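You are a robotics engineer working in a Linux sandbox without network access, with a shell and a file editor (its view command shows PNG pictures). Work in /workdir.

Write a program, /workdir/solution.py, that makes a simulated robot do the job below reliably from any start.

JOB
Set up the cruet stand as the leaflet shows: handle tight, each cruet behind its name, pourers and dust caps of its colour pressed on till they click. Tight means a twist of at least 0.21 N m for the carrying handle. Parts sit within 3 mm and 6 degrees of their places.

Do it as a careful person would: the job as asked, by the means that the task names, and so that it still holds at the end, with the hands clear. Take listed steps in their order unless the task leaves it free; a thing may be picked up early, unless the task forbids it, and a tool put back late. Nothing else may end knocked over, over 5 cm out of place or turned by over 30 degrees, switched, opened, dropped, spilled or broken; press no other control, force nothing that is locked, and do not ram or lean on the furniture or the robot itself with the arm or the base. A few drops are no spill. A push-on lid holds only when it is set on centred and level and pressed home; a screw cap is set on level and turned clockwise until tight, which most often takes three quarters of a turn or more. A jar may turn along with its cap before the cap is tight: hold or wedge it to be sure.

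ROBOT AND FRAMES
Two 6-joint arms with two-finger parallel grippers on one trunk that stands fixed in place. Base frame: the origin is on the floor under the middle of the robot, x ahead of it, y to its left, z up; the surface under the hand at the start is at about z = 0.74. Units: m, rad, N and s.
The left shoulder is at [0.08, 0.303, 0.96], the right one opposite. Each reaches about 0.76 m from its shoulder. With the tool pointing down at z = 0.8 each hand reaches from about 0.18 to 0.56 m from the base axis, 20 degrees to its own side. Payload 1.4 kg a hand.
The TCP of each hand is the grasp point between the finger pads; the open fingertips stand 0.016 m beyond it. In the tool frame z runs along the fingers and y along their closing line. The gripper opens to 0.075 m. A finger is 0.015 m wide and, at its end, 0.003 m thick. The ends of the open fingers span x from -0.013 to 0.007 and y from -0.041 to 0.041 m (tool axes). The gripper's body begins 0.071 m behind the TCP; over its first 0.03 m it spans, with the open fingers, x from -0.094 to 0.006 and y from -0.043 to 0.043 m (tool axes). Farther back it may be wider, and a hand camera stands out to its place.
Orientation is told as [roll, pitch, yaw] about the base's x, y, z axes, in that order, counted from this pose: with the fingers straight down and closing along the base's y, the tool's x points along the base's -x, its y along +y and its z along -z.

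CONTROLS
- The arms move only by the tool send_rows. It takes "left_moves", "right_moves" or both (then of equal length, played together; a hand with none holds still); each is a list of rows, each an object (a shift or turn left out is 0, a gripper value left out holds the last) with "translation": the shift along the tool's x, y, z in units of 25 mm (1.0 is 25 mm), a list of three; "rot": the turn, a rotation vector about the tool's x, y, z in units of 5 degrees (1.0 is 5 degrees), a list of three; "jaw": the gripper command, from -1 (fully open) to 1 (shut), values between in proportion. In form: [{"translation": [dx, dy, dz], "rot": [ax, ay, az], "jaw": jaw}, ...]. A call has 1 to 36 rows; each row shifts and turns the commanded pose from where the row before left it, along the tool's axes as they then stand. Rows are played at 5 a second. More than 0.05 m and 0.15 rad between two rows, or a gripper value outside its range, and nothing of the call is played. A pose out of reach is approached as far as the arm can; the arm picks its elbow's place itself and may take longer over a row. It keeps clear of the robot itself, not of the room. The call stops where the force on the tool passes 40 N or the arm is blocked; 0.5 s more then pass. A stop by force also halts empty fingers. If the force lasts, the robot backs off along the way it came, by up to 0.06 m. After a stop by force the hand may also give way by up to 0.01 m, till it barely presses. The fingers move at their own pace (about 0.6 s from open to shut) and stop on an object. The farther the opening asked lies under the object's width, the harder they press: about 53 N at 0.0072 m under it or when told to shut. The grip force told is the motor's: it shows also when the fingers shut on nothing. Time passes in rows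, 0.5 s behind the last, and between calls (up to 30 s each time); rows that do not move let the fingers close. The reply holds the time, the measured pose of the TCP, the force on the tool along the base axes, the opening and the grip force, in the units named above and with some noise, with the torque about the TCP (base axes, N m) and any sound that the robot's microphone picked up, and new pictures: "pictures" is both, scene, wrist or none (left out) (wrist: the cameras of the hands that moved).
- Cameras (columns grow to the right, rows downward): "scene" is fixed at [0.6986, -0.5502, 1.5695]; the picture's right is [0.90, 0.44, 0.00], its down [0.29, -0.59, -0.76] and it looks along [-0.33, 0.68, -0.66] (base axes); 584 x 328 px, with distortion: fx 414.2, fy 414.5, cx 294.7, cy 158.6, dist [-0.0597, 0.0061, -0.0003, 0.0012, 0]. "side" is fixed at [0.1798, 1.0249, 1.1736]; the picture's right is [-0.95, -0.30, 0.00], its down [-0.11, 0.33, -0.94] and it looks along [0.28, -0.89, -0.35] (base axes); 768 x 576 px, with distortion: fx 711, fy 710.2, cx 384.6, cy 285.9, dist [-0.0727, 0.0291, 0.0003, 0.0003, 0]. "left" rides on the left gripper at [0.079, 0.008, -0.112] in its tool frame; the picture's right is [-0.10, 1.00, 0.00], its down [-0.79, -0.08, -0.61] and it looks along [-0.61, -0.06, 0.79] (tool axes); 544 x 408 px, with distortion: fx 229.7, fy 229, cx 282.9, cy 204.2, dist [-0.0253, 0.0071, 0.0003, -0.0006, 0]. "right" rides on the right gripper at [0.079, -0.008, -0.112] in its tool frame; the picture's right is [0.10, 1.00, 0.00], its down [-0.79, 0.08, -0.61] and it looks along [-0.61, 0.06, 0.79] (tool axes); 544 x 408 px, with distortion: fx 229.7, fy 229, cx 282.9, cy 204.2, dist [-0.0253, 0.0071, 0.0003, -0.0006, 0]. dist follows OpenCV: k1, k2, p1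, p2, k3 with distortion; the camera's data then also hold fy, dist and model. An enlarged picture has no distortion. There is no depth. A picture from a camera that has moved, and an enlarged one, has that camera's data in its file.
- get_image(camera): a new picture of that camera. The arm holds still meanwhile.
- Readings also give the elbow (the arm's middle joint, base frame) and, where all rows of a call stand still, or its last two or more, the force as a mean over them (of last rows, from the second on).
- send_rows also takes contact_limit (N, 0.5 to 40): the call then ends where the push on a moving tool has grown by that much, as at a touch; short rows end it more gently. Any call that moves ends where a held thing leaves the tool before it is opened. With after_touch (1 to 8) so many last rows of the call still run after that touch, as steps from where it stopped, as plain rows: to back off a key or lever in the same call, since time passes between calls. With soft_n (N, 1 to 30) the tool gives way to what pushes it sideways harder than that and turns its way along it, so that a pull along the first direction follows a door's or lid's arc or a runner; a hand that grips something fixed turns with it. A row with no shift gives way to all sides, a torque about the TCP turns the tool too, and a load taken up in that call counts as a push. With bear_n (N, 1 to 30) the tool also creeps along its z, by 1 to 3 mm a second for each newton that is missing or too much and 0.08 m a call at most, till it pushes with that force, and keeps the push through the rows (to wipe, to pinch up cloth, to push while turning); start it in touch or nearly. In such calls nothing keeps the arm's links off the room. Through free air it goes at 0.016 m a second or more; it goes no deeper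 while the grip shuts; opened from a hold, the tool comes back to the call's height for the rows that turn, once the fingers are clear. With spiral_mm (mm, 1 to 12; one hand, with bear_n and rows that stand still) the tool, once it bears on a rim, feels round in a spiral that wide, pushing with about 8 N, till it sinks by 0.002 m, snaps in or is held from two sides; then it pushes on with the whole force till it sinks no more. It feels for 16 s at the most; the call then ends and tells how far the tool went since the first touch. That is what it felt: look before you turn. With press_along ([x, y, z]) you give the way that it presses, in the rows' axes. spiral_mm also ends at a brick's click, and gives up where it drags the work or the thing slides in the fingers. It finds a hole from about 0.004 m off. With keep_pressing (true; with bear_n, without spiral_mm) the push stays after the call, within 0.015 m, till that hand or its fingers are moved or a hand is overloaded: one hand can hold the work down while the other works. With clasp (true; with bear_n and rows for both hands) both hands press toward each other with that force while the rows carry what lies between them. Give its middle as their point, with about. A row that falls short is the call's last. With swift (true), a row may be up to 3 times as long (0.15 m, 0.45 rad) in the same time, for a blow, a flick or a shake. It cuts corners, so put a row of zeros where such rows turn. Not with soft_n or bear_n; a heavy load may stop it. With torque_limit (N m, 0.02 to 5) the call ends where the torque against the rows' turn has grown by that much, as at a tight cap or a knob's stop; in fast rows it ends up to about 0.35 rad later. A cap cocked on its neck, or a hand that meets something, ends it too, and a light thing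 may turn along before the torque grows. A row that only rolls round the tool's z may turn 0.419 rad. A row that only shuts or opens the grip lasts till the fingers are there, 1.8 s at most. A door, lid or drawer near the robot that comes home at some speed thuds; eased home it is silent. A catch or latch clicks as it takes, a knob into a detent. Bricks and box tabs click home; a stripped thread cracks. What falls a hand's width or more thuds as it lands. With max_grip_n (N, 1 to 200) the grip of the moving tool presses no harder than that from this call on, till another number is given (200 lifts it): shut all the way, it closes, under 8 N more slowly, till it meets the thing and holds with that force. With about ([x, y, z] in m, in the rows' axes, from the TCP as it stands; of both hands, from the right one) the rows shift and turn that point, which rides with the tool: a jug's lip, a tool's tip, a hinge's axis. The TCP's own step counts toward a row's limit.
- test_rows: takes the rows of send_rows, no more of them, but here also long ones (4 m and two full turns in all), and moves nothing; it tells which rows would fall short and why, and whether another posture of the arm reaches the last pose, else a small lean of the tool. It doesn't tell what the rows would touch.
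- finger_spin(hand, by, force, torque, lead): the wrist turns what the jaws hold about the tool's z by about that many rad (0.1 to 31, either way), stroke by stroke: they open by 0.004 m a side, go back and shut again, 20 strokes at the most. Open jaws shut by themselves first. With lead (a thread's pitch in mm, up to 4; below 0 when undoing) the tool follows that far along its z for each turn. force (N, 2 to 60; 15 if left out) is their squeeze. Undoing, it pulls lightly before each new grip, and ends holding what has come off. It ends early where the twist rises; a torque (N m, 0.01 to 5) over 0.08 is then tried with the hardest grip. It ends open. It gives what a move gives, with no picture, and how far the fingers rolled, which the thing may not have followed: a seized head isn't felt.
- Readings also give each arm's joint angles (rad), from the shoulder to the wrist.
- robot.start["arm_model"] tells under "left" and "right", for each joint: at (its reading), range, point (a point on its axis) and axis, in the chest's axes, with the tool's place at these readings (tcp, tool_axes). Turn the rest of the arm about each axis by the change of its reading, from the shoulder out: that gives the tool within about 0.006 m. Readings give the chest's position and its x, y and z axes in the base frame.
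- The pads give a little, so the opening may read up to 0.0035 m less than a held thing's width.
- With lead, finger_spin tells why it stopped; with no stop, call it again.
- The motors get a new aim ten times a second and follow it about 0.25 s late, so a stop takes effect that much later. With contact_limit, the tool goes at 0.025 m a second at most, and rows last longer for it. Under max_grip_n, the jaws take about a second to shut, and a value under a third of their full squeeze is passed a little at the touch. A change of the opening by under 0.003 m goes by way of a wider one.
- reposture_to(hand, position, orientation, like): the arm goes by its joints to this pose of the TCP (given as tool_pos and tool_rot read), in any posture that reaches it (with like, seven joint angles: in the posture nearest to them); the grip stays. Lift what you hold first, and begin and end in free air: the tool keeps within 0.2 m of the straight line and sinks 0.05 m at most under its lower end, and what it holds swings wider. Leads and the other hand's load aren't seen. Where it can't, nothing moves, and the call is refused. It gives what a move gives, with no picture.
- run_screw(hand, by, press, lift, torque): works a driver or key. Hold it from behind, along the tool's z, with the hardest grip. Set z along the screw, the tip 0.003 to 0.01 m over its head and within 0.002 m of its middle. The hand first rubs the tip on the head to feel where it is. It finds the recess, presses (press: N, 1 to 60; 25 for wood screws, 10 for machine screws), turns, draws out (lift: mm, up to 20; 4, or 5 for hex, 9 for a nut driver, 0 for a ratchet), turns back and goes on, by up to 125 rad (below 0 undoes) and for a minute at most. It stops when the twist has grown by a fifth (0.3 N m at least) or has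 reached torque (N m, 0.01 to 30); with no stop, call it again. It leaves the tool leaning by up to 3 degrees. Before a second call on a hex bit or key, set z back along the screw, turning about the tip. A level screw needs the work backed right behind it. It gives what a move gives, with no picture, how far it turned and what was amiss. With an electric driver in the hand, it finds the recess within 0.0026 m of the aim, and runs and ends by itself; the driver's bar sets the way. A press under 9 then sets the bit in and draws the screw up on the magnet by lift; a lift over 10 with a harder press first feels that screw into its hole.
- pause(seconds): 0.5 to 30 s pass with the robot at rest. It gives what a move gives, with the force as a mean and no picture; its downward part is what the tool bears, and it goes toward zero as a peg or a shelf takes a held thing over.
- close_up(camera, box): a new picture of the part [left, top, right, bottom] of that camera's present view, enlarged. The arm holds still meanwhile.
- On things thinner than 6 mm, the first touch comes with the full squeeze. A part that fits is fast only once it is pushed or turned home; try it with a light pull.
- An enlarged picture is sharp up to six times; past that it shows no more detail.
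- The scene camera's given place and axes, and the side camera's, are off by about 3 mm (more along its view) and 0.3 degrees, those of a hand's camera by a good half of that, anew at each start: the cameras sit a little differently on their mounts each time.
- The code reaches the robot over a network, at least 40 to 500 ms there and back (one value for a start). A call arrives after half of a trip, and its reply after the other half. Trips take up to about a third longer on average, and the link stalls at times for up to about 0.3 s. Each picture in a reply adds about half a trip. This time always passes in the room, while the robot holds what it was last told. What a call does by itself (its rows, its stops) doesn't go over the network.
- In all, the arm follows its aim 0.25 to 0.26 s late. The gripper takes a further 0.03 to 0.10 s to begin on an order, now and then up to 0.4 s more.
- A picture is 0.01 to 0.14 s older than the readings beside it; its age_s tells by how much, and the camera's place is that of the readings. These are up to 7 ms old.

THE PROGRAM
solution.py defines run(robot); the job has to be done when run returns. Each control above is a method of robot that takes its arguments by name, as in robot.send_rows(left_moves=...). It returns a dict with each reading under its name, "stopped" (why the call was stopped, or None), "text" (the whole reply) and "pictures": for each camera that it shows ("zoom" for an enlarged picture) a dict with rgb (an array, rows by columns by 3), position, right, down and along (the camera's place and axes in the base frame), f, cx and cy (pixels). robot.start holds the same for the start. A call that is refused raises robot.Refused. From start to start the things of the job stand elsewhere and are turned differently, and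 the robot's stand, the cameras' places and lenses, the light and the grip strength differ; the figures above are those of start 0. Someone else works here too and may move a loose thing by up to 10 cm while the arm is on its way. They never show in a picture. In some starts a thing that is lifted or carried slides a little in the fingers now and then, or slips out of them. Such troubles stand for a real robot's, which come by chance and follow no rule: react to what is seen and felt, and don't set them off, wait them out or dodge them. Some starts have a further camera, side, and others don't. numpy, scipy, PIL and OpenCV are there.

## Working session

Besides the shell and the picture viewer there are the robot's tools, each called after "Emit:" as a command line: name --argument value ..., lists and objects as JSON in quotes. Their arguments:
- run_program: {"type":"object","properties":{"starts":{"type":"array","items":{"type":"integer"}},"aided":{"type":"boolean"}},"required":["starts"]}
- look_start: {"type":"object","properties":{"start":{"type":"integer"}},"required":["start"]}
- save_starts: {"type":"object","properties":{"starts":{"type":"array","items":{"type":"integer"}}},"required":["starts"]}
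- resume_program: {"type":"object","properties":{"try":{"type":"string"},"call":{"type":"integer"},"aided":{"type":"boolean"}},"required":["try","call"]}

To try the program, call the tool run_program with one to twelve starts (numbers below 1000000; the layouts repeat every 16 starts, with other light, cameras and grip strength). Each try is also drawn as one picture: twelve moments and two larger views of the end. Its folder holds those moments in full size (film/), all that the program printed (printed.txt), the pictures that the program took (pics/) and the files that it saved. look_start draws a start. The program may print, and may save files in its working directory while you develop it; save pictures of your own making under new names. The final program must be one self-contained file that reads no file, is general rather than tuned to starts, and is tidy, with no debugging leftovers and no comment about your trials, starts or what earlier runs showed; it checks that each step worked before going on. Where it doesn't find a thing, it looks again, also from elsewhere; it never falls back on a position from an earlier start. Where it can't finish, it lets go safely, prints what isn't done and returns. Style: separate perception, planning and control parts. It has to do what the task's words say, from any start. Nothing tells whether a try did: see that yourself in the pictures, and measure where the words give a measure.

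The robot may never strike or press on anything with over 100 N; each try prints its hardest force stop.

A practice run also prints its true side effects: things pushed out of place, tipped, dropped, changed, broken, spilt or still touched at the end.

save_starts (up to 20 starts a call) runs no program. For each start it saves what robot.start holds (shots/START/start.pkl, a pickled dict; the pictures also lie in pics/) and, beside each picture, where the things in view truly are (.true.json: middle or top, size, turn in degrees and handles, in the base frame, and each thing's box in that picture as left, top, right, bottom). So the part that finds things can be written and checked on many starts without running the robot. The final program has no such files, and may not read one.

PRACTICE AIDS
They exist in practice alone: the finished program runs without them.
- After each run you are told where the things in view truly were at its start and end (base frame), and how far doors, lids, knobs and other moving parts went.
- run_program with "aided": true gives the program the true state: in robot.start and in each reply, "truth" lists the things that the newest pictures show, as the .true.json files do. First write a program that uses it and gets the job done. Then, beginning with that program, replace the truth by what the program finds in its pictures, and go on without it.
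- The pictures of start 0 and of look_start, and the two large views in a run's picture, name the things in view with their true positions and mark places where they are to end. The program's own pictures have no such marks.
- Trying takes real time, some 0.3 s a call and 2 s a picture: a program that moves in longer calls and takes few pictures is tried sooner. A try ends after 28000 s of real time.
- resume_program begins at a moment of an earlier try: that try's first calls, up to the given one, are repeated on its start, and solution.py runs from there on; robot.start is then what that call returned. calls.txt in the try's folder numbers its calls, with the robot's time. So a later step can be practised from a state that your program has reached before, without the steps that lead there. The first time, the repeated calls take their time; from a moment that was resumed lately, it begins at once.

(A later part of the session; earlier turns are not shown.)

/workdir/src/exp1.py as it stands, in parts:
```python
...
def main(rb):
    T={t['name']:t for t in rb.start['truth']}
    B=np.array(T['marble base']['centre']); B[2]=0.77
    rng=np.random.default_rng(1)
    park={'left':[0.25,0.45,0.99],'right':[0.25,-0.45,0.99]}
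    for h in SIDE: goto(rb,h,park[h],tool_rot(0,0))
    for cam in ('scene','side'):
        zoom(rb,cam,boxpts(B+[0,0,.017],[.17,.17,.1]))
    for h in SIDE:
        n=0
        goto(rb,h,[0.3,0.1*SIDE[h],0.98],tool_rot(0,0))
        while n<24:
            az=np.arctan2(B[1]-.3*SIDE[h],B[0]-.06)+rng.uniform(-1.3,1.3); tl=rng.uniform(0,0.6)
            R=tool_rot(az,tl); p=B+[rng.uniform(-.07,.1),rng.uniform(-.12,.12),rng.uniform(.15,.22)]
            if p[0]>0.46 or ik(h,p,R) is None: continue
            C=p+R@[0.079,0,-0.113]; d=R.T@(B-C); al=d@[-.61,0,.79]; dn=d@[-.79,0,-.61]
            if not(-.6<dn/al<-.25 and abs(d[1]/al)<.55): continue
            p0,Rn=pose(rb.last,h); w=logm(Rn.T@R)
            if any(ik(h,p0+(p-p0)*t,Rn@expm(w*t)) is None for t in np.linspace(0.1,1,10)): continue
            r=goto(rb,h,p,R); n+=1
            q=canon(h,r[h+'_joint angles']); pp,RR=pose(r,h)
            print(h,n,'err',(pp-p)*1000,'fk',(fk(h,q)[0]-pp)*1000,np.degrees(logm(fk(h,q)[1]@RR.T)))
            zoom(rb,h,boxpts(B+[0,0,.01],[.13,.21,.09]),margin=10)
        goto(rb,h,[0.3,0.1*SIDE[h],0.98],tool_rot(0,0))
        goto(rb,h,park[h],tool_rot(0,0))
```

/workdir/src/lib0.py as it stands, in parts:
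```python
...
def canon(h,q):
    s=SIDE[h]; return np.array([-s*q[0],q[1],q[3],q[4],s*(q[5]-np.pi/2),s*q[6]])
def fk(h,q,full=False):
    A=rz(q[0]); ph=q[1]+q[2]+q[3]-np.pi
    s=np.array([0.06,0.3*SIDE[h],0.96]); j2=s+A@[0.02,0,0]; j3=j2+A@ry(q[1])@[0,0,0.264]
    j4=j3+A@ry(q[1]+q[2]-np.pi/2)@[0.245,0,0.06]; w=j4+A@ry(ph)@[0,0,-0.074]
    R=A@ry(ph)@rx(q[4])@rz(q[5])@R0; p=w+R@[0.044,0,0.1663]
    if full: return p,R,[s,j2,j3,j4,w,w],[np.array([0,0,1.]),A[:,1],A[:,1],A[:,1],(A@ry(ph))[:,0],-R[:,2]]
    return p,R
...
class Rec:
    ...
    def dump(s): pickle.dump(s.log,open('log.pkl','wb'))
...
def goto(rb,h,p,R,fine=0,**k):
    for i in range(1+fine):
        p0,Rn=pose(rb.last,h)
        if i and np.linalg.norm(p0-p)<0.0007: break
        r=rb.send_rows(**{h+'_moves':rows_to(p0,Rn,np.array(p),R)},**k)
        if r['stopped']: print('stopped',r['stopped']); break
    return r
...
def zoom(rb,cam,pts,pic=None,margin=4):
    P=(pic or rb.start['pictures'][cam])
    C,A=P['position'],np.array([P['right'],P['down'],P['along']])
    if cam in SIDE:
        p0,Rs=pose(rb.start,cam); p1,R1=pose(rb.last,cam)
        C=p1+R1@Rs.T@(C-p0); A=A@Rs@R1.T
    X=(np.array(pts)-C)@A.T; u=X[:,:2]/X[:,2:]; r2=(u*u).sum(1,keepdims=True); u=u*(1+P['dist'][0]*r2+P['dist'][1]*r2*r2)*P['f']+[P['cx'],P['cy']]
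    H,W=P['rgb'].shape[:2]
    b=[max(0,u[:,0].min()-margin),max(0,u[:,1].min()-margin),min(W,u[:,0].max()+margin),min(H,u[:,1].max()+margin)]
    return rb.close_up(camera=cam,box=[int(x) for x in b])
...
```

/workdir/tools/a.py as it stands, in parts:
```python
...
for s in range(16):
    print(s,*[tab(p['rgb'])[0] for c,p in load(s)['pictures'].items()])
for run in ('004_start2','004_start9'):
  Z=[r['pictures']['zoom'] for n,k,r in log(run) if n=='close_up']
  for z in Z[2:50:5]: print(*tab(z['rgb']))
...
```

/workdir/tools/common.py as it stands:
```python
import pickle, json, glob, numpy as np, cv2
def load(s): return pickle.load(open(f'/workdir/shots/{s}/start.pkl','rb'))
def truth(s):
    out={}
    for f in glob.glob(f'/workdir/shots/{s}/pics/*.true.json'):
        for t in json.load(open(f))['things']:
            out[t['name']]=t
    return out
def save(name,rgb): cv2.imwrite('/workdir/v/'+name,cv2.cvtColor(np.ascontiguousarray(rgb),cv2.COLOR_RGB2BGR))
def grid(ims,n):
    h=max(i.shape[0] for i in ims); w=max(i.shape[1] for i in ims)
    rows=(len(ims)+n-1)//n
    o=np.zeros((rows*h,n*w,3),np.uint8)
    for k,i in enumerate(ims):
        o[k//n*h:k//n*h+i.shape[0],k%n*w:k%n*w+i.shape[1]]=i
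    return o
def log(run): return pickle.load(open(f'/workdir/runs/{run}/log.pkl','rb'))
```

View /workdir/v/a.png

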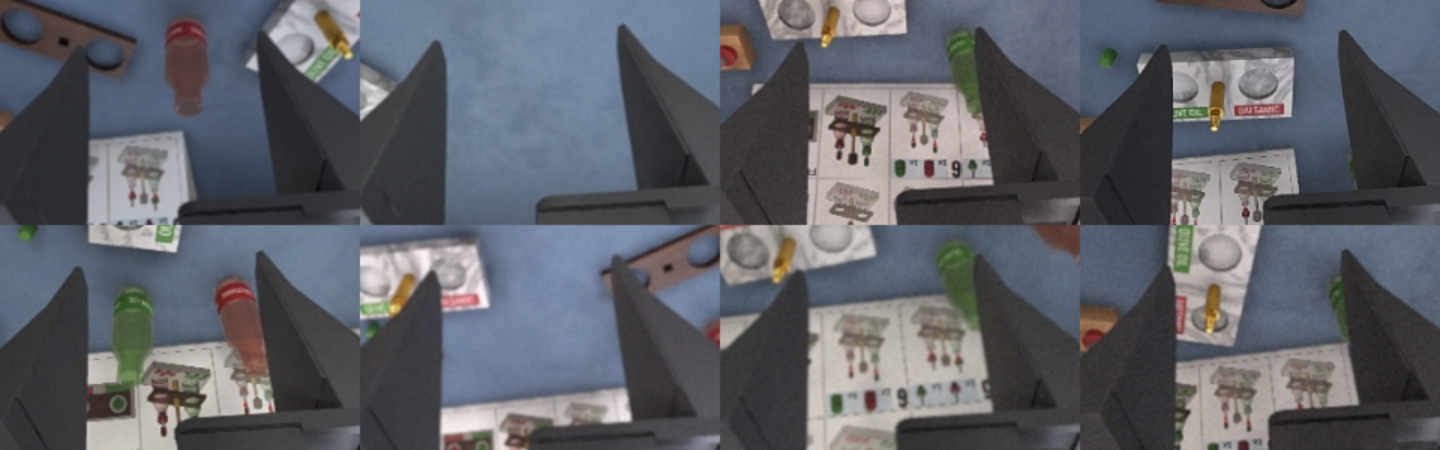

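```bash
cd /workdir && cat > src/a_geometry.py <<'E'
import cv2
import numpy as np
from scipy import ndimage
from scipy.spatial import ConvexHull
from scipy.spatial.transform import Rotation

MM = 0.001
DEG = np.pi / 180
UP = np.array([0.0, 0.0, 1.0])


# ======================================================================================
# Geometry: poses are 4 x 4 matrices in the robot's base frame
# ======================================================================================

def rot_x(a):
    c, s = np.cos(a), np.sin(a)
    return np.array([[1, 0, 0], [0, c, -s], [0, s, c]])


def rot_y(a):
    c, s = np.cos(a), np.sin(a)
    return np.array([[c, 0, s], [0, 1, 0], [-s, 0, c]])


def rot_z(a):
    c, s = np.cos(a), np.sin(a)
    return np.array([[c, -s, 0], [s, c, 0], [0, 0, 1]])


def rot_of(vector):
    return cv2.Rodrigues(np.array(vector, float))[0]


def vector_of(rotation):
    return Rotation.from_matrix(rotation).as_rotvec()


def pose_of(position=(0, 0, 0), rotation=np.eye(3)):
    pose = np.eye(4)
    pose[:3, :3], pose[:3, 3] = rotation, position
    return pose


def inverse(pose):
    return pose_of(-pose[:3, :3].T @ pose[:3, 3], pose[:3, :3].T)


def carry(pose, points):
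    return np.asarray(points) @ pose[:3, :3].T + pose[:3, 3]


def shifted(pose, shift):
    return pose_of(pose[:3, 3] + shift, pose[:3, :3])


def raised(pose, height):
    return shifted(pose, UP * height)


def nudged(pose, step):
    """The pose shifted by step[:3] and turned by step[3:] about its own origin."""
    return pose_of(pose[:3, 3] + step[:3], rot_of(step[3:]) @ pose[:3, :3])


def step_between(start, end):
    return np.r_[end[:3, 3] - start[:3, 3], vector_of(end[:3, :3] @ start[:3, :3].T)]


def turned_about(pose, centre, rotation):
    return pose_of(centre + rotation @ (pose[:3, 3] - centre), rotation @ pose[:3, :3])


def yaw_of(pose):
    return np.arctan2(pose[1, 0], pose[0, 0])


def lean_of(pose):
    return np.arccos(np.clip(pose[2, 2], -1, 1))


def wrap(angle, period=2 * np.pi):
    return (angle + period / 2) % period - period / 2


def norm(vectors):
    return np.linalg.norm(vectors, axis=-1)
E
cat > src/c_shapes.py <<'E'


# ======================================================================================
# Perception: solid models
# ======================================================================================

# Looks of each surface, as (log red/green, log blue/green, log brightness): mean and spread.
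PALETTE = {
    'table': ((-0.12, 0.17, 4.62), (0.06, 0.06, 0.45)),
    'gripper': ((0.02, 0.03, 4.15), (0.06, 0.06, 0.40)),
    'marble': ((0.04, 0.01, 5.25), (0.05, 0.05, 0.30)),
    'marble side': ((0.04, 0.01, 4.80), (0.06, 0.06, 0.40)),
    'green': ((-0.38, -0.50, 4.35), (0.15, 0.20, 0.45)),
    'red': ((0.85, 0.08, 4.35), (0.22, 0.12, 0.45)),
    'green glass': ((-0.20, -0.27, 4.45), (0.10, 0.15, 0.35)),
    'red glass': ((0.28, -0.03, 4.50), (0.14, 0.08, 0.35)),
    'brass': ((0.30, -0.90, 4.50), (0.12, 0.40, 0.60)),
    'walnut': ((0.28, -0.10, 4.15), (0.10, 0.08, 0.40)),
    'walnut side': ((0.26, -0.10, 3.75), (0.10, 0.08, 0.40)),
    'beech': ((0.30, -0.30, 4.85), (0.08, 0.10, 0.35)),
    'beech side': ((0.35, -0.38, 4.50), (0.08, 0.12, 0.35)),
    'steel': ((0.03, 0.03, 4.85), (0.06, 0.06, 0.50)),
    'hollow': ((0.05, 0.00, 3.50), (0.20, 0.20, 0.50)),
}
SURFACE = {name: index for index, name in enumerate(PALETTE)}
SURFACE_MEAN = np.array([mean for mean, _ in PALETTE.values()], np.float32)
SURFACE_SPREAD = np.array([spread for _, spread in PALETTE.values()], np.float32)


class Shape:
    """A rigid model, built from sizes in mm, that gives its edges and stops rays."""

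    def __init__(self):
        self.faces, self.cones, self.holes, self.lines, self.rings = [], [], [], [], []

    def face(self, corner, side_a, side_b, surface, triangle=False):
        corner, side_a, side_b = (np.array(v) * MM for v in (corner, side_a, side_b))
        dual = np.linalg.inv(np.array([side_a, side_b, np.cross(side_a, side_b)]))
        self.faces.append((corner, dual, triangle, SURFACE[surface]))
        return self

    def outline(self, corners, trust):
        corners = np.array(corners) * MM
        self.lines += [(corners[i - 1], corners[i], trust) for i in range(len(corners))]

    def patch(self, x0, x1, y0, y1, z, surface, trust=1.0):
        self.outline([(x0, y0, z), (x1, y0, z), (x1, y1, z), (x0, y1, z)], trust)
        return self.face((x0, y0, z), (x1 - x0, 0, 0), (0, y1 - y0, 0), surface)

    def walls(self, half_x, half_y, z0, z1, surface, trust=1.0, y=0):
        corners = np.array([(-half_x, -half_y), (half_x, -half_y), (half_x, half_y), (-half_x, half_y)])
        corners = corners + (0, y)
        for here, there in zip(corners, np.roll(corners, 1, axis=0)):
            self.face((*here, z0), (*(there - here), 0), (0, 0, z1 - z0), surface)
            self.lines.append((np.r_[here, z0] * MM, np.r_[here, z1] * MM, trust))
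        return self

    def block(self, half_x, half_y, z0, z1, top, side, trust=1.0, y=0):
        self.patch(-half_x, half_x, y - half_y, y + half_y, z1, top, trust)
        self.patch(-half_x, half_x, y - half_y, y + half_y, z0, side, trust)
        return self.walls(half_x, half_y, z0, z1, side, trust, y)

    def lathe(self, profile, x=0, y=0):
        """A turned surface: rows of (radius, height, surface up to the next row, trust in its edges)."""
        for (r0, z0, surface, trust), (r1, z1, *_) in zip(profile, profile[1:]):
            self.cones.append((*(np.array([x, y, r0, z0, r1, z1]) * MM), SURFACE[surface], trust))
        trusts = [row[3] for row in profile[:-1]]
        for (r, z, *_), before, after in zip(profile, [0] + trusts, trusts + [0]):
            if r > 0:
                self.rings.append((*(np.array([x, y, r, z]) * MM), max(before, after)))
        return self

    def bore(self, x, y, radius, z0, z1, surface, trust=1.0):
        self.holes.append((*(np.array([x, y, radius, z0, z1]) * MM), 2))
        return self.lathe([(radius, z0, surface, trust), (radius, z1)], x, y)

    def square_bore(self, half, z0, z1, surface, trust=1.0):
        self.holes.append((0, 0, half * MM, z0 * MM, z1 * MM, np.inf))
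        for z in (z0, z1):
            self.outline([(-half, -half, z), (half, -half, z), (half, half, z), (-half, half, z)], trust)
        return self.walls(half, half, z0, z1, surface, trust)

    def hull(self, points, surface):
        points = np.array(points, float)
        for a, b, c in points[ConvexHull(points).simplices]:
            self.face(a, b - a, c - a, surface, triangle=True)
        return self

    def cast(self, eye, rays):
        """Distance along each ray (in ray lengths) to the first hit, and the surface there."""
        reach, surfaces = [], []
        with np.errstate(all='ignore'):
            if self.faces:
                corner, dual, triangle, surface = (np.array(column) for column in zip(*self.faces))
                start = np.einsum('fi,fij->jf', eye - corner, dual)
                t = -start[2] / (rays @ dual[:, :, 2].T)
                a, b = (start[k] + t * (rays @ dual[:, :, k].T) for k in (0, 1))
                hit = (t > 0) & (a >= 0) & (b >= 0) & (np.where(triangle, a + b, np.maximum(a, b)) <= 1)
                ray, face = np.nonzero(hit)
                point = eye + t[ray, face, None] * rays[ray]
                for x, y, radius, z0, z1, order in self.holes:
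                    inside = np.linalg.norm(point[:, :2] - (x, y), order, axis=1) < radius - 1e-6
                    inside &= (point[:, 2] > z0 - 1e-6) & (point[:, 2] < z1 + 1e-6)
                    hit[ray[inside], face[inside]] = False
                reach.append(np.where(hit, t, np.inf))
                surfaces.append(surface)
            if self.cones:
                x, y, r0, z0, r1, z1, surface, _ = np.array(self.cones).T
                dx, dy, dz = rays.T[:, :, None]
                ex, ey, slope = eye[0] - x, eye[1] - y, (r1 - r0) / (z1 - z0)
                at_eye = r0 + slope * (eye[2] - z0)
                a = dx * dx + dy * dy - (slope * dz) ** 2
                b = ex * dx + ey * dy - at_eye * slope * dz
                root = np.sqrt(b * b - a * (ex * ex + ey * ey - at_eye ** 2))
                t = (z0 - eye[2]) / dz
                radius = np.hypot(ex + t * dx, ey + t * dy)
                best = np.where((z0 == z1) & (t > 0) & ((radius - r0) * (radius - r1) <= 0), t, np.inf)
                for t in ((-b - root) / a, (-b + root) / a):
                    z = eye[2] + t * dz
                    best = np.where((t > 0) & (t < best) & ((z - z0) * (z - z1) < 0), t, best)
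                reach.append(best)
                surfaces.append(surface.astype(int))
        reach = np.hstack(reach)
        return reach.min(axis=1), np.hstack(surfaces)[reach.argmin(axis=1)]

    def edges(self, eye, spacing):
        """Points, directions and trust along all creases, and along the outlines seen from the eye."""
        lines = list(self.lines)
        for x, y, r0, z0, r1, z1, _, trust in self.cones:
            if z0 != z1:
                cosine = (r0 + (r1 - r0) * (eye[2] - z0) / (z1 - z0)) / np.hypot(eye[0] - x, eye[1] - y)
                for sign in (-1, 1) if abs(cosine) < 1 else ():
                    angle = np.arctan2(eye[1] - y, eye[0] - x) + sign * np.arccos(cosine)
                    out = np.array([np.cos(angle), np.sin(angle), 0])
                    lines.append(((x, y, z0) + r0 * out, (x, y, z1) + r1 * out, trust))
        rows = []
        for start, end, trust in lines:
            length = norm(end - start)
            count = int(round(length / spacing)) if trust else 0
            along = (np.arange(count)[:, None] + 0.5) / max(count, 1)
            rows.append(np.c_[start + along * (end - start), np.tile([*(end - start) / length, trust], (count, 1))])
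        for x, y, r, z, trust in self.rings:
            angle = np.linspace(0, 2 * np.pi, max(12, int(2 * np.pi * r / spacing)) if trust else 0, endpoint=False)
            c, s, one = np.cos(angle), np.sin(angle), np.ones_like(angle)
            rows.append(np.c_[x + r * c, y + r * s, z * one, -s, c, 0 * one, trust * one])
        rows = np.vstack(rows)
        return rows[:, :3], rows[:, 3:6], rows[:, 6]
E
cat > src/e_view.py <<'E'


# ======================================================================================
# Perception: pictures, and fitting the models to their edges
# ======================================================================================

def colour_features(rgb):
    logs = np.log(np.maximum(rgb, 0) + 8)
    return np.stack([logs[..., 0] - logs[..., 1], logs[..., 2] - logs[..., 1], logs.mean(axis=-1)], axis=-1)


def colour_cast(rgb):
    """How the table's colour in this picture differs from the palette's; None if too little of it shows."""
    features = colour_features(cv2.blur(rgb.astype(np.float32), (5, 5))[::4, ::4]).reshape(-1, 3)
    table = features[(features[:, 1] - features[:, 0] > 0.17) & (features[:, 1] > 0.07) & (features[:, 2] > 3.9)]
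    if len(table) < 0.08 * len(features):
        return None
    return ((np.median(table, axis=0) - SURFACE_MEAN[SURFACE['table']]) * (0.8, 0.8, 0.6)).astype(np.float32)


def likeness(features, surface):
    """From 0 to 1: how well the colours suit the surface."""
    distance = (((features - SURFACE_MEAN[surface]) / SURFACE_SPREAD[surface]) ** 2).sum(axis=-1)
    return (1 + distance / 9) ** -2.5


class View:
    """A picture free of distortion, with the camera's pose (columns: right, down, along)."""

    def __init__(self, picture, cast=None):
        self.f, self.centre = float(picture['f']), np.array([picture['cx'], picture['cy']], float)
        rgb = np.ascontiguousarray(picture['rgb'][..., :3])
        if np.any(picture.get('dist', 0)):
            lens, ideal = (np.array([[self.f, 0, self.centre[0]], [0, fy, self.centre[1]], [0, 0, 1]])
                           for fy in (picture['fy'], self.f))
            rgb = cv2.undistort(rgb, lens, np.array(picture['dist'], float), None, ideal)
        self.size = np.array(rgb.shape[1::-1])
        self.rgb = rgb.astype(np.float32)
        own_cast = colour_cast(rgb)
        self.cast = own_cast if own_cast is not None else np.zeros(3, np.float32) if cast is None else cast
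        left, _, right = np.linalg.svd(np.array([picture['right'], picture['down'], picture['along']]).T)
        self.pose = pose_of(picture['position'], left @ right)
        self.blurred, self.maps = {}, {}

    def project(self, points):
        local = carry(inverse(self.pose), points)
        return self.centre + self.f * local[..., :2] / np.maximum(local[..., 2:], 0.01)

    def rays(self, pixels):
        flat = (np.asarray(pixels) - self.centre) / self.f
        return np.concatenate([flat, np.ones_like(flat[..., :1])], axis=-1) @ self.pose[:3, :3].T

    def on_plane(self, pixels, height):
        rays = self.rays(pixels)
        return self.pose[:3, 3] + rays * ((height - self.pose[2, 3]) / np.minimum(rays[..., 2:], -1e-3))

    def shows(self, pixels, margin=2):
        return np.all((pixels >= margin) & (pixels <= self.size - 1 - margin), axis=-1)

    def pixel_size(self, point):
        return norm(point - self.pose[:3, 3]) / self.f

    def smooth(self, blur):
        if blur not in self.blurred:
            self.blurred[blur] = cv2.GaussianBlur(self.rgb, (0, 0), blur)
        return self.blurred[blur]

    def surface_map(self, surface):
        if surface not in self.maps:
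            self.maps[surface] = likeness(colour_features(self.smooth(0.8)) - self.cast, surface).astype(np.float32)
        return self.maps[surface]


def sample(image, pixels):
    """The image's values at an array of pixel places."""
    flat = pixels.reshape(-1, 2).astype(np.float32)
    grid = np.resize(flat, (-(-len(flat) // 512), 512, 2))
    values = cv2.remap(image, grid, None, cv2.INTER_LINEAR, borderMode=cv2.BORDER_REPLICATE)
    return values.reshape(-1, *image.shape[2:])[:len(flat)].reshape(*pixels.shape[:-1], *image.shape[2:])


def cast_rays(view, pixels, bodies):
    """Depth and surface that the bodies, pairs of shape and pose, would show at these pixels."""
    rays = view.rays(pixels.reshape(-1, 2))
    depth, surface = np.full(len(rays), np.inf), np.full(len(rays), SURFACE['table'])
    for shape, pose in bodies:
        reach, hit = shape.cast(carry(inverse(pose), view.pose[:3, 3]), rays @ pose[:3, :3])
        surface = np.where(reach < depth, hit, surface)
        depth = np.minimum(reach, depth)
    return depth.reshape(pixels.shape[:-1]), surface.reshape(pixels.shape[:-1])


class Outline:
    """The edges of one body that a view should show, with the surfaces on their two sides."""

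    def __init__(self, view, shape, pose, others=(), spacing=6):
        eye = carry(inverse(pose), view.pose[:3, 3])
        local, direction, trust = shape.edges(eye, spacing * view.pixel_size(pose[:3, 3]))
        points = carry(pose, local)
        pixels = view.project(points)
        tangent = view.project(carry(pose, local + direction * 1e-4)) - pixels
        normal = tangent[:, ::-1] * (1, -1) / np.maximum(norm(tangent), 1e-9)[:, None]
        depth = carry(inverse(view.pose), points)[:, 2]
        keep = np.nonzero(view.shows(pixels, 5) & (depth > 0.02))[0]
        across = np.array([-2.5, -0.15, 0.15, 2.5])[:, None, None]
        seen, surface = cast_rays(view, pixels[keep] + across * normal[keep], [(shape, pose), *others])
        clean = (surface[0] == surface[1]) & (surface[2] == surface[3]) & (surface[1] != surface[2])
        clean &= np.abs(seen[1:3].min(axis=0) - depth[keep]) < 1.5 * MM + 5 * depth[keep] / view.f * 0.5
        keep = keep[clean]
        self.local, self.pixels, self.normal, self.trust = local[keep], pixels[keep], normal[keep], trust[keep]
        self.sides = surface[1:3, clean]
        self.open = np.isinf(seen[1:3, clean])

    def __len__(self):
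        return len(self.local)

    def match(self, view, reach):
        """Offsets along the normals (pixels) and, for each edge point, how like its edge each offset looks."""
        step = 1.0 if reach <= 14 else 2.0
        offsets = np.arange(-np.ceil(reach / step) - 4, np.ceil(reach / step) + 5) * step
        line = self.pixels[:, None] + offsets[:, None] * self.normal[:, None]
        aside = (self.normal[:, ::-1] * (1, -1))[:, None] * 1.5 * step
        colours = sum(sample(view.smooth(0.8 * step), line + k * aside) for k in (-1, 0, 1)) / 3
        features = colour_features(colours) - view.cast
        slope = norm(colours[:, 2:] - colours[:, :-2])[:, 2:-2]
        before, after = features[:, :-6], features[:, 6:]
        first, second = self.sides[:, :, None]
        slack = np.where(self.open, 0.35, 0.08)[:, :, None]
        suits = (slack[0] + (1 - slack[0]) * likeness(before, first)) * (slack[1] + (1 - slack[1]) * likeness(after, second))
        swapped = likeness(before, second) * likeness(after, first)
        score = suits * np.clip(2 * suits / (suits + swapped) - 0.9, 0, 1) * slope / (slope + 10)
        peak = (slope[:, 1:-1] >= slope[:, :-2]) & (slope[:, 1:-1] > slope[:, 2:]) & view.shows(line[:, 4:-4])
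        bend = np.minimum(slope[:, :-2] - 2 * slope[:, 1:-1] + slope[:, 2:], -1e-6)
        fine = np.where(peak, 0.5 * (slope[:, :-2] - slope[:, 2:]) / bend, 0)
        return offsets[4:-4] + fine * step, score[:, 1:-1] * peak

    def best_shift(self, view, reach):
        """The shift in the picture, up to reach pixels, that suits the edges best."""
        step = max(1.5, reach / 22)
        steps = np.arange(-reach, reach + 1e-6, step)
        shifts = np.stack(np.meshgrid(steps, steps), axis=-1).reshape(-1, 2)
        total = np.zeros(len(shifts))
        chosen = np.arange(len(self))[::max(1, len(self) // 120)]
        for side, sign in ((0, -1), (1, 1)):
            for surface in set(self.sides[side, chosen][~self.open[side, chosen]]):
                group = chosen[self.sides[side, chosen] == surface]
                chart = cv2.GaussianBlur(view.surface_map(surface), (0, 0), 0.6 * step)
                inward = sign * (1 + step) * self.normal[group, None]
                places = self.pixels[group, None] + shifts
                contrast = sample(chart, places + inward) - sample(chart, places - inward)
                total += self.trust[group] @ (np.maximum(contrast, -0.1) * view.shows(places))
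        return shifts[np.argmax(total * (1 - 0.1 * (norm(shifts) / reach) ** 2))]
E
cat > tools/fit0.py <<'E'
from common import *
import sys
for f in ('a_geometry','c_shapes','e_view'): exec(open(f'/workdir/src/{f}.py').read())
np.set_printoptions(precision=2,suppress=True,linewidth=200)
def draw(view,outl,found=None):
    im=view.rgb.astype(np.uint8).copy()
    for o in outl:
        for p in o.pixels: cv2.circle(im,(int(p[0]*16),int(p[1]*16)),12,(0,255,255),-1,cv2.LINE_AA,4)
    return im
def pick(off,sc,pred,sig):
    w=sc*np.exp(-0.5*((off-pred[:,None])/sig)**2); k=w.argmax(1); i=np.arange(len(k)); return off[i,k],sc[i,k]
def fitcam(view,bodies,reach=80,occl=()):
    if reach:
      for rc in (reach,):
        o=Outline(view,*bodies[0],others=list(bodies[1:])+list(occl),spacing=8)
        if len(o)<20: return None
        s=o.best_shift(view,rc); c=o.pixels.mean(0); a,b=view.rays(c),view.rays(c+s); a/=norm(a); b/=norm(b)
        view.pose=nudged(view.pose,np.r_[0,0,0,np.cross(b,a)])
    for rc in (24,12,6,3) if reach else (4,):
        O=[Outline(view,*b,others=[x for x in bodies if x is not b]+list(occl)) for b in bodies]
        P=np.vstack([carry(b[1],o.local) for b,o in zip(bodies,O)]); N=np.vstack([o.normal for o in O]); U=np.vstack([o.pixels for o in O]); tr=np.hstack([o.trust for o in O])
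        M=[o.match(view,rc) for o in O if len(o)]; off=np.vstack([m[0] for m in M]); sc=np.vstack([m[1] for m in M])
        T0=view.pose; J=[]
        for k in range(6):
            view.pose=nudged(T0,np.eye(6)[k]*1e-5); J.append(((view.project(P)-U)*N).sum(1)/1e-5)
        J=np.array(J).T; x=np.zeros(6)
        for sig in rc*np.array([.7,.5,.35,.25,.2,.2]):
            d,s=pick(off,sc,J@x,max(sig*1.5,1.5)); r=d-J@x; w=tr*np.minimum(s/.3,1)/(1+(r/max(sig,.6))**2)**2
            x=np.linalg.solve((J.T*w)@J+np.eye(6)*1e2,(J.T*w)@d)
        view.pose=nudged(T0,x)
    r=d-J@x
    return dict(O=O,J=J,r=r,w=w,N=N,s=s,P=P,good=((abs(r)<1.5)&(s>.15)).mean(),rms=np.sqrt((w*r*r).sum()/w.sum()))
BASE0=dict(hx=88,hy=45,top=24,l0=16,l1=78,m0=-38.5,m1=-21,wx=47,wy=9,wr=23.5,wz=16,pr=8,pz=70,sq=5.5,sz=80,sr=4,tz=93,tr=3,py=9,z0=0)
def base_shape(**k):
    globals().update(k)
    s=Shape().block(hx,hy,z0,top,'marble','marble side',0.3)
    s.patch(-l1,-l0,m0,m1,24.05,'green').patch(l0,l1,m0,m1,24.05,'red')
    for x in(-wx,wx): s.bore(x,wy,wr,wz,top,'marble side',0.2).lathe([(0,wz,'marble',0),(wr,wz)],x,wy)
    s.lathe([(pr,24,'brass',1),(pr,pz,'brass',.5),(0,pz)],0,py).block(sq,sq,pz,sz,'brass','brass',.5,py).lathe([(sr,sz,'brass',.5),(sr,tz,'brass',.5),(tr,94,'brass',.5),(0,94)],0,py)
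    return s
if __name__=='__main__':
    import time
    sh=base_shape(**BASE0); out={}; ims=[]
    for run in ('004_start2','004_start6','004_start9'):
        L=log(run); T={t['name']:t for t in L[0][2]['truth']}; t=T['marble base']; B=pose_of([*t['centre'][:2],.74],rot_z(t['yaw']*DEG))
        for i,(n,k,r) in enumerate(L):
            if n=='send_rows': last=r
            if n!='close_up' or k['camera'] in('scene','side'): continue
            v=View(r['pictures']['zoom']); T0=v.pose.copy(); t0=time.time(); F=fitcam(v,[(sh,B)],reach=v.f*.12)
            d=step_between(T0,v.pose)
            if i%8<2: print(run,i,k['camera'],d[:3]*1000,d[3:]/DEG,round(F['good'],2),round(F['rms'],2),len(F['r']),round(time.time()-t0,2))
            out[run,i]=(k['camera'],T0,v.pose,F['good'],B)
            if i%36<2: ims.append(draw(v,F['O']))
    pickle.dump(out,open('/workdir/v/fit0.pkl','wb')); save('a.png',grid(ims[:6],3)); print(np.sort([o[3] for o in out.values()])[:12])
E
cd tools; python3 fit0.py
```

```text
004_start2 9 left [-10.01  -8.7   -0.51] [-1.94 -3.17  1.23] 0.93 0.32 321 0.11
004_start2 17 left [-14.58  -6.7   -0.21] [-0.91 -3.72  1.25] 0.93 0.24 269 0.13
004_start2 25 left [-11.37  -3.81   3.19] [-0.79 -3.27  1.07] 0.91 0.27 307 0.11
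004_start2 33 left [-12.57  -4.86   2.99] [-0.41 -3.78  1.22] 0.93 0.24 297 0.11
004_start2 41 left [-13.63  -8.71  -4.93] [-2.08 -2.55  1.47] 0.91 0.27 273 0.12
004_start2 49 left [-10.65  -7.13   1.27] [-0.87 -3.36  1.14] 0.96 0.28 324 0.1
004_start2 64 right [ 1.15  1.06 -3.92] [ 0.37 -0.19  1.33] 0.95 0.24 320 0.1
004_start2 72 right [-1.58  2.97 -5.29] [ 0.5  -0.38  1.03] 0.93 0.24 294 0.11
004_start2 80 right [-0.89  4.62 -2.84] [ 1.08 -0.77  0.75] 0.93 0.26 343 0.1
004_start2 88 right [ 1.87 -0.53 -3.76] [ 0.39 -0.16  1.15] 0.94 0.25 327 0.1
004_start2 96 right [ 1.18 -0.54 -4.04] [ 0.7  -0.64  1.29] 0.93 0.27 255 0.11
004_start2 104 right [ 0.    2.91 -4.7 ] [ 0.75 -0.37  1.03] 0.93 0.24 295 0.12
004_start6 9 left [-2.29 -1.54 -0.96] [ 2.59 -1.57  0.98] 0.94 0.28 308 0.11
004_start6 17 left [-4.51 -2.89  8.12] [ 3.32 -0.76  0.65] 0.9 0.23 248 0.12
004_start6 25 left [-2.68 -4.21 -0.41] [ 2.98 -1.2   0.36] 0.91 0.25 333 0.11
004_start6 33 left [-1.35 -2.63  3.22] [ 3.31 -0.62  0.59] 0.91 0.22 349 0.11
004_start6 41 left [-1.83 -1.35  7.93] [ 3.49 -0.65  0.55] 0.88 0.22 296 0.12
004_start6 49 left [-5.81 -1.61  4.16] [ 3.09 -1.41  0.7 ] 0.88 0.23 265 0.12
004_start6 64 right [-0.95  0.61 -0.8 ] [ 0.67  0.35 -1.83] 0.93 0.34 353 0.11
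004_start6 72 right [-0.13  0.61 -1.06] [ 0.82  0.35 -1.85] 0.93 0.35 366 0.12
004_start6 80 right [-2.48 -1.29 -1.73] [ 0.52  0.15 -1.89] 0.94 0.27 346 0.11
004_start6 88 right [-3.92 -0.29 -1.56] [ 0.63  0.26 -1.48] 0.94 0.3 331 0.11
004_start6 96 right [-2.45  0.29 -2.87] [ 0.77 -0.22 -1.67] 0.93 0.29 342 0.11
004_start6 104 right [-0.96  1.24 -1.14] [ 0.45  0.43 -1.96] 0.94 0.33 348 0.11
004_start9 9 left [ 0.69 12.01  1.57] [ 2.11  0.63 -4.72] 0.91 0.26 326 0.1
004_start9 17 left [10.43  4.51  0.4 ] [ 1.2  -1.73 -4.35] 0.92 0.28 296 0.12
004_start9 25 left [11.81 -0.28  2.05] [ 0.26 -0.86 -4.9 ] 0.96 0.24 324 0.11
004_start9 33 left [12.39 -1.46  1.09] [-0.08 -0.42 -4.77] 0.95 0.25 350 0.11
004_start9 41 left [11.56  1.53  2.05] [ 0.65 -0.41 -5.01] 0.92 0.24 309 0.12
004_start9 49 left [ 5.21 10.32  2.6 ] [ 1.19  1.17 -5.05] 0.9 0.2 287 0.13
004_start9 64 right [ 8.45 -9.92  2.12] [-4.62  2.82  2.27] 0.9 0.2 354 0.12
004_start9 72 right [ 8.69 -9.96  2.79] [-4.66  2.65  2.3 ] 0.81 0.19 367 0.11
004_start9 80 right [ 7.79 -7.87  3.68] [-3.85  2.85  2.44] 0.9 0.21 324 0.12
004_start9 88 right [ 6.44 -7.54  0.27] [-5.11  4.56  2.58] 0.9 0.2 349 0.11
004_start9 96 right [10.3  -8.54  4.16] [-4.44  2.78  2.3 ] 0.91 0.2 346 0.11
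004_start9 104 right [ 9.35 -5.81  3.71] [-4.31  2.69  2.54] 0.9 0.2 334 0.12
[0.81 0.82 0.83 0.84 0.85 0.86 0.86 0.86 0.86 0.86 0.87 0.87]
```

View /workdir/v/a.png

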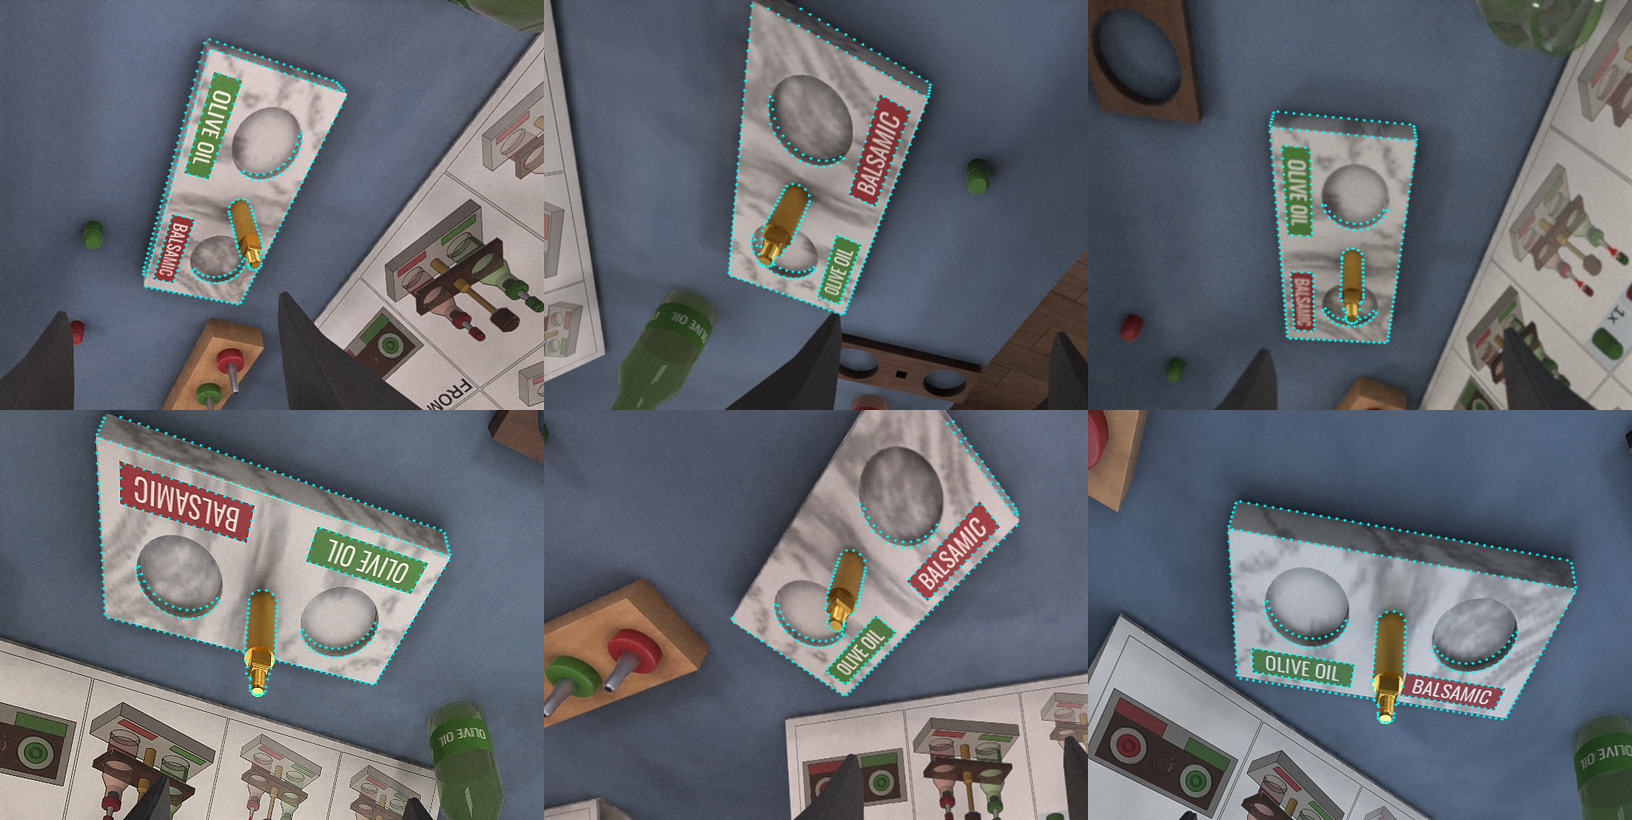

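```bash
cd /workdir && cat > tools/dims.py <<'E'
from fit0 import *
from scipy.spatial import cKDTree
def dimjac(view,mk,dims,names,pose,o):
    eye=carry(inverse(pose),view.pose[:3,3]); sp=6*view.pixel_size(pose[:3,3]); out=[]
    for n in names:
        loc=mk(**{**dims,n:dims[n]+0.002}).edges(eye,sp)[0]; d,i=cKDTree(loc).query(o.local)
        out.append(((view.project(carry(pose,loc[i]))-view.project(carry(pose,o.local)))*o.normal).sum(1)/0.002*(d<2e-5))
    return np.array(out).T
if __name__=='__main__':
    out=pickle.load(open('/workdir/v/fit0.pkl','rb')); dims=dict(BASE0); names=[n for n in dims if n not in('hx','tr')]
    Ls={r:log(r) for r in ('004_start2','004_start6','004_start9')}
    for it in range(3):
        H=np.eye(len(names))*1; g=np.zeros(len(names)); rms=[]
        for (run,i),(h,T0,T1,good,B) in out.items():
            v=View(Ls[run][i][2]['pictures']['zoom']); v.pose=T1; F=fitcam(v,[(base_shape(**dims),B)],reach=0); out[run,i]=(h,T0,v.pose,good,B)
            D=dimjac(v,base_shape,dims,names,B,F['O'][0]); J,w,r=F['J'],F['w'],F['r']
            D=D-J@np.linalg.solve((J.T*w)@J,(J.T*w)@D); H+=(D.T*w)@D; g+=(D.T*w)@r; rms.append(F['rms'])
        x=np.linalg.solve(H,g)
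        for n,d in zip(names,x): dims[n]+=d
        print(np.mean(rms),{n:round(float(d),2) for n,d in dims.items()})
    pickle.dump(out,open('/workdir/v/fit1.pkl','wb'))
E
cd tools; python3 dims.py
cat > err.py <<'E'
from fit0 import *
import sys; sys.path.insert(0,'../src'); import lib0
np.set_printoptions(precision=2,suppress=True,linewidth=220)
out=pickle.load(open('/workdir/v/fit1.pkl','rb'))
for run in ('004_start2','004_start6','004_start9'):
  L=log(run)
  for h in ('left','right'):
    rows=[]
    for (r_,i),(hh,T0,T1,good,B) in out.items():
        if r_!=run or hh!=h: continue
        rd=L[i-1][2]; q=lib0.canon(h,rd[h+'_joint angles']); qp=lib0.canon(h,[x for x in L[:i-1] if x[0]=='send_rows'][-1][2][h+'_joint angles']); p,R,P,A=lib0.fk(h,q,True); c=T0[:3,3]
        J=np.array([np.r_[np.cross(a,c-o),a] for o,a in zip(P,A)]).T
        M=np.block([[R,np.zeros((3,3))],[np.zeros((3,3)),R]])
        W=np.array([np.r_[1,0,0,0,0,0],np.r_[0,1,0,0,0,0],np.r_[0,0,1,0,0,0],np.r_[np.cross(UP,c-B[:3,3]),UP]]).T
        coms=[(P[1]+P[2])/2,(P[2]+P[3])/2,P[4],p-R[:,2]*.11-R[:,0]*.035]; ms=[1.2,1.0,.6,.9]
        tau=np.array([sum(m*np.cross(cm-P[j],[0,0,-9.81])@A[j] for k,(cm,m) in enumerate(zip(coms,ms)) if k>=[0,0,1,2,3,3][j]) for j in range(6)])
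        rows.append(dict(e=step_between(T0,T1),J=J,M=M,W=W,tau=tau,sg=np.sign(q-qp),q=q,R=R,p=p,c=c))
    S=np.r_[np.ones(3)*1000,np.ones(3)/DEG*4]
    def fit(name,f,show=False):
        A=np.vstack([S[:,None]*f(r) for r in rows]); b=np.hstack([S*r['e'] for r in rows]); x=np.linalg.solve(A.T@A+np.eye(A.shape[1])*100,A.T@b); res=(b-A@x).reshape(-1,6)/S*np.r_[[1000]*3,[1/DEG]*3]
        print(run,h,name.ljust(16),res.std(0), (x[4:]*np.r_[[1000]*3,[1/DEG]*(len(x)-7)]) if show else '')
    fit('mount',lambda r:np.c_[r['W'],r['M']])
    fit('joints',lambda r:np.c_[r['W'],r['M'],r['J']],1)
    fit('joints+tau',lambda r:np.c_[r['W'],r['M'],r['J'],(r['J']*r['tau'])[:,1:]],1)
    fit('joints+sg',lambda r:np.c_[r['W'],r['M'],r['J'],r['J']*r['sg']],1)
E
python3 err.py
```

```text
0.30049700780367733 {'hx': 88.0, 'hy': 45.02, 'top': 23.59, 'l0': 16.15, 'l1': 78.12, 'm0': -38.86, 'm1': -21.04, 'wx': 47.1, 'wy': 9.06, 'wr': 23.18, 'wz': 15.71, 'pr': 7.88, 'pz': 70.32, 'sq': 5.3, 'sz': 79.65, 'sr': 3.88, 'tz': 92.82, 'tr': 3.0, 'py': 9.11, 'z0': 0.27}
0.19570866703889095 {'hx': 88.0, 'hy': 45.02, 'top': 23.44, 'l0': 16.18, 'l1': 78.13, 'm0': -38.95, 'm1': -21.09, 'wx': 47.1, 'wy': 9.04, 'wr': 23.14, 'wz': 15.46, 'pr': 7.88, 'pz': 70.35, 'sq': 5.15, 'sz': 79.64, 'sr': 3.81, 'tz': 92.66, 'tr': 3.0, 'py': 9.11, 'z0': 0.39}
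0.17606866000655647 {'hx': 88.0, 'hy': 45.02, 'top': 23.4, 'l0': 16.18, 'l1': 78.12, 'm0': -38.96, 'm1': -21.1, 'wx': 47.1, 'wy': 9.03, 'wr': 23.14, 'wz': 15.31, 'pr': 7.85, 'pz': 70.43, 'sq': 5.08, 'sz': 79.69, 'sr': 3.8, 'tz': 92.48, 'tr': 3.0, 'py': 9.11, 'z0': 0.43}
004_start2 left mount            [1.62 1.37 3.05 1.72 0.89 0.23] 
004_start2 left joints           [0.57 0.78 0.61 0.11 0.09 0.17] [ 0.08 -0.63 -2.83  0.15  0.53 -0.51 -0.01  0.29 -0.16 -4.05  0.51  0.47]
004_start2 left joints+tau       [0.54 0.7  0.52 0.09 0.11 0.17] [ 0.3  -0.36 -2.4   0.14  0.5  -0.45 -0.05 -0.87 -0.06 -3.33  0.51  0.63  0.08 -0.07  0.51  0.76  0.  ]
004_start2 left joints+sg        [0.42 0.33 0.55 0.09 0.08 0.11] [ 0.32 -0.26 -4.2   0.11  0.49 -0.31 -0.06  0.44 -0.37 -3.96  0.51  0.76 -0.17 -0.01 -0.07 -0.06 -0.06 -0.03]
004_start2 right mount            [0.59 0.76 0.61 0.19 0.28 0.19] 
004_start2 right joints           [0.59 0.7  0.67 0.13 0.09 0.15] [-1.22 -3.25  3.19 -0.02  0.01 -1.49  0.01  0.01  0.66 -0.94  0.5  -0.41]
004_start2 right joints+tau       [0.58 0.66 0.59 0.12 0.09 0.15] [-0.86 -2.41  4.56 -0.04 -0.05 -1.13  0.02 -0.42 -1.44 -0.75  0.48 -0.06  0.05  0.37  0.07  0.24 -0.12]
004_start2 right joints+sg        [0.5  0.49 0.58 0.13 0.1  0.15] [-0.93 -2.72  2.89 -0.01  0.01 -1.3   0.03  0.48  0.4  -1.14  0.5  -0.26 -0.1  -0.05  0.   -0.01 -0.01 -0.07]
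004_start6 left mount            [1.13 1.07 4.28 0.79 1.71 0.21] 
004_start6 left joints           [0.61 0.96 0.76 0.16 0.12 0.14] [ 1.39 -2.09 -4.25 -0.03 -0.   -1.25 -0.57 -0.27  0.71  0.1   3.62  0.08]
004_start6 left joints+tau       [0.53 0.94 0.56 0.13 0.13 0.14] [ 1.86 -1.28 -2.53  0.    0.05 -0.96 -0.63 -1.49 -0.64  0.53  3.65  0.49  0.09  0.24  0.44 -0.75  0.03]
004_start6 left joints+sg        [0.44 0.48 0.66 0.15 0.12 0.09] [ 1.84 -2.35 -5.28 -0.04 -0.01 -1.35 -0.58 -0.09  0.55  0.08  3.62  0.   -0.19  0.01 -0.03 -0.02 -0.04 -0.06]
004_start6 right mount            [0.63 0.63 0.49 0.13 0.19 0.13] 
004_start6 right joints           [0.55 0.59 0.4  0.06 0.06 0.13] [-0.49  1.03  0.39  0.04  0.25  1.   -0.16 -0.34  0.69 -0.78 -0.01 -0.6 ]
004_start6 right joints+tau       [0.52 0.55 0.29 0.07 0.06 0.13] [-0.11  0.77  1.73  0.02  0.2   0.88 -0.15 -1.22 -0.46 -0.53 -0.03 -0.74  0.06  0.21  0.16  0.31 -0.33]
004_start6 right joints+sg        [0.27 0.26 0.28 0.05 0.05 0.06] [ 0.1   1.52 -0.53  0.1   0.2   1.12 -0.1   0.2   0.63 -1.22 -0.01 -0.62 -0.15 -0.06 -0.04 -0.01 -0.06 -0.06]
004_start9 left mount            [0.5  0.8  0.87 0.37 0.11 0.15] 
004_start9 left joints           [0.48 0.72 0.73 0.12 0.08 0.15] [-0.31  8.19 -2.51  0.03  0.02  3.14  0.13  0.39  0.38 -0.16 -0.3  -2.23]
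004_start9 left joints+tau       [0.46 0.67 0.66 0.11 0.09 0.15] [ 0.06  8.17 -1.71  0.04 -0.02  3.08  0.1  -0.72 -1.14  0.54 -0.29 -2.23  0.08  0.23  0.29  0.52  0.43]
004_start9 left joints+sg        [0.33 0.28 0.66 0.1  0.07 0.09] [-0.22  7.72 -3.95  0.04 -0.04  2.86  0.14  0.54  0.01  0.1  -0.28 -2.52 -0.15  0.02  0.    0.01 -0.11 -0.07]
004_start9 right mount            [1.15 1.19 1.35 1.14 1.71 0.16] 
004_start9 right joints           [0.76 0.71 1.03 0.24 0.28 0.15] [-0.38 -2.34 -1.75 -0.16  0.23 -1.41  0.09  0.37 -0.74  4.27 -0.68  0.86]
004_start9 right joints+tau       [0.74 0.6  0.89 0.22 0.27 0.15] [ 0.09 -2.7  -0.16 -0.17  0.17 -1.59  0.13 -2.17 -1.98  4.94 -0.71  0.58  0.16  0.26  0.36  0.31 -0.4 ]
004_start9 right joints+sg        [0.42 0.44 0.99 0.23 0.29 0.11] [-0.39 -1.27 -3.66 -0.12  0.23 -1.    0.1   0.75 -0.76  3.9  -0.66  1.24 -0.15 -0.03 -0.03  0.03 -0.03 -0.02]
```

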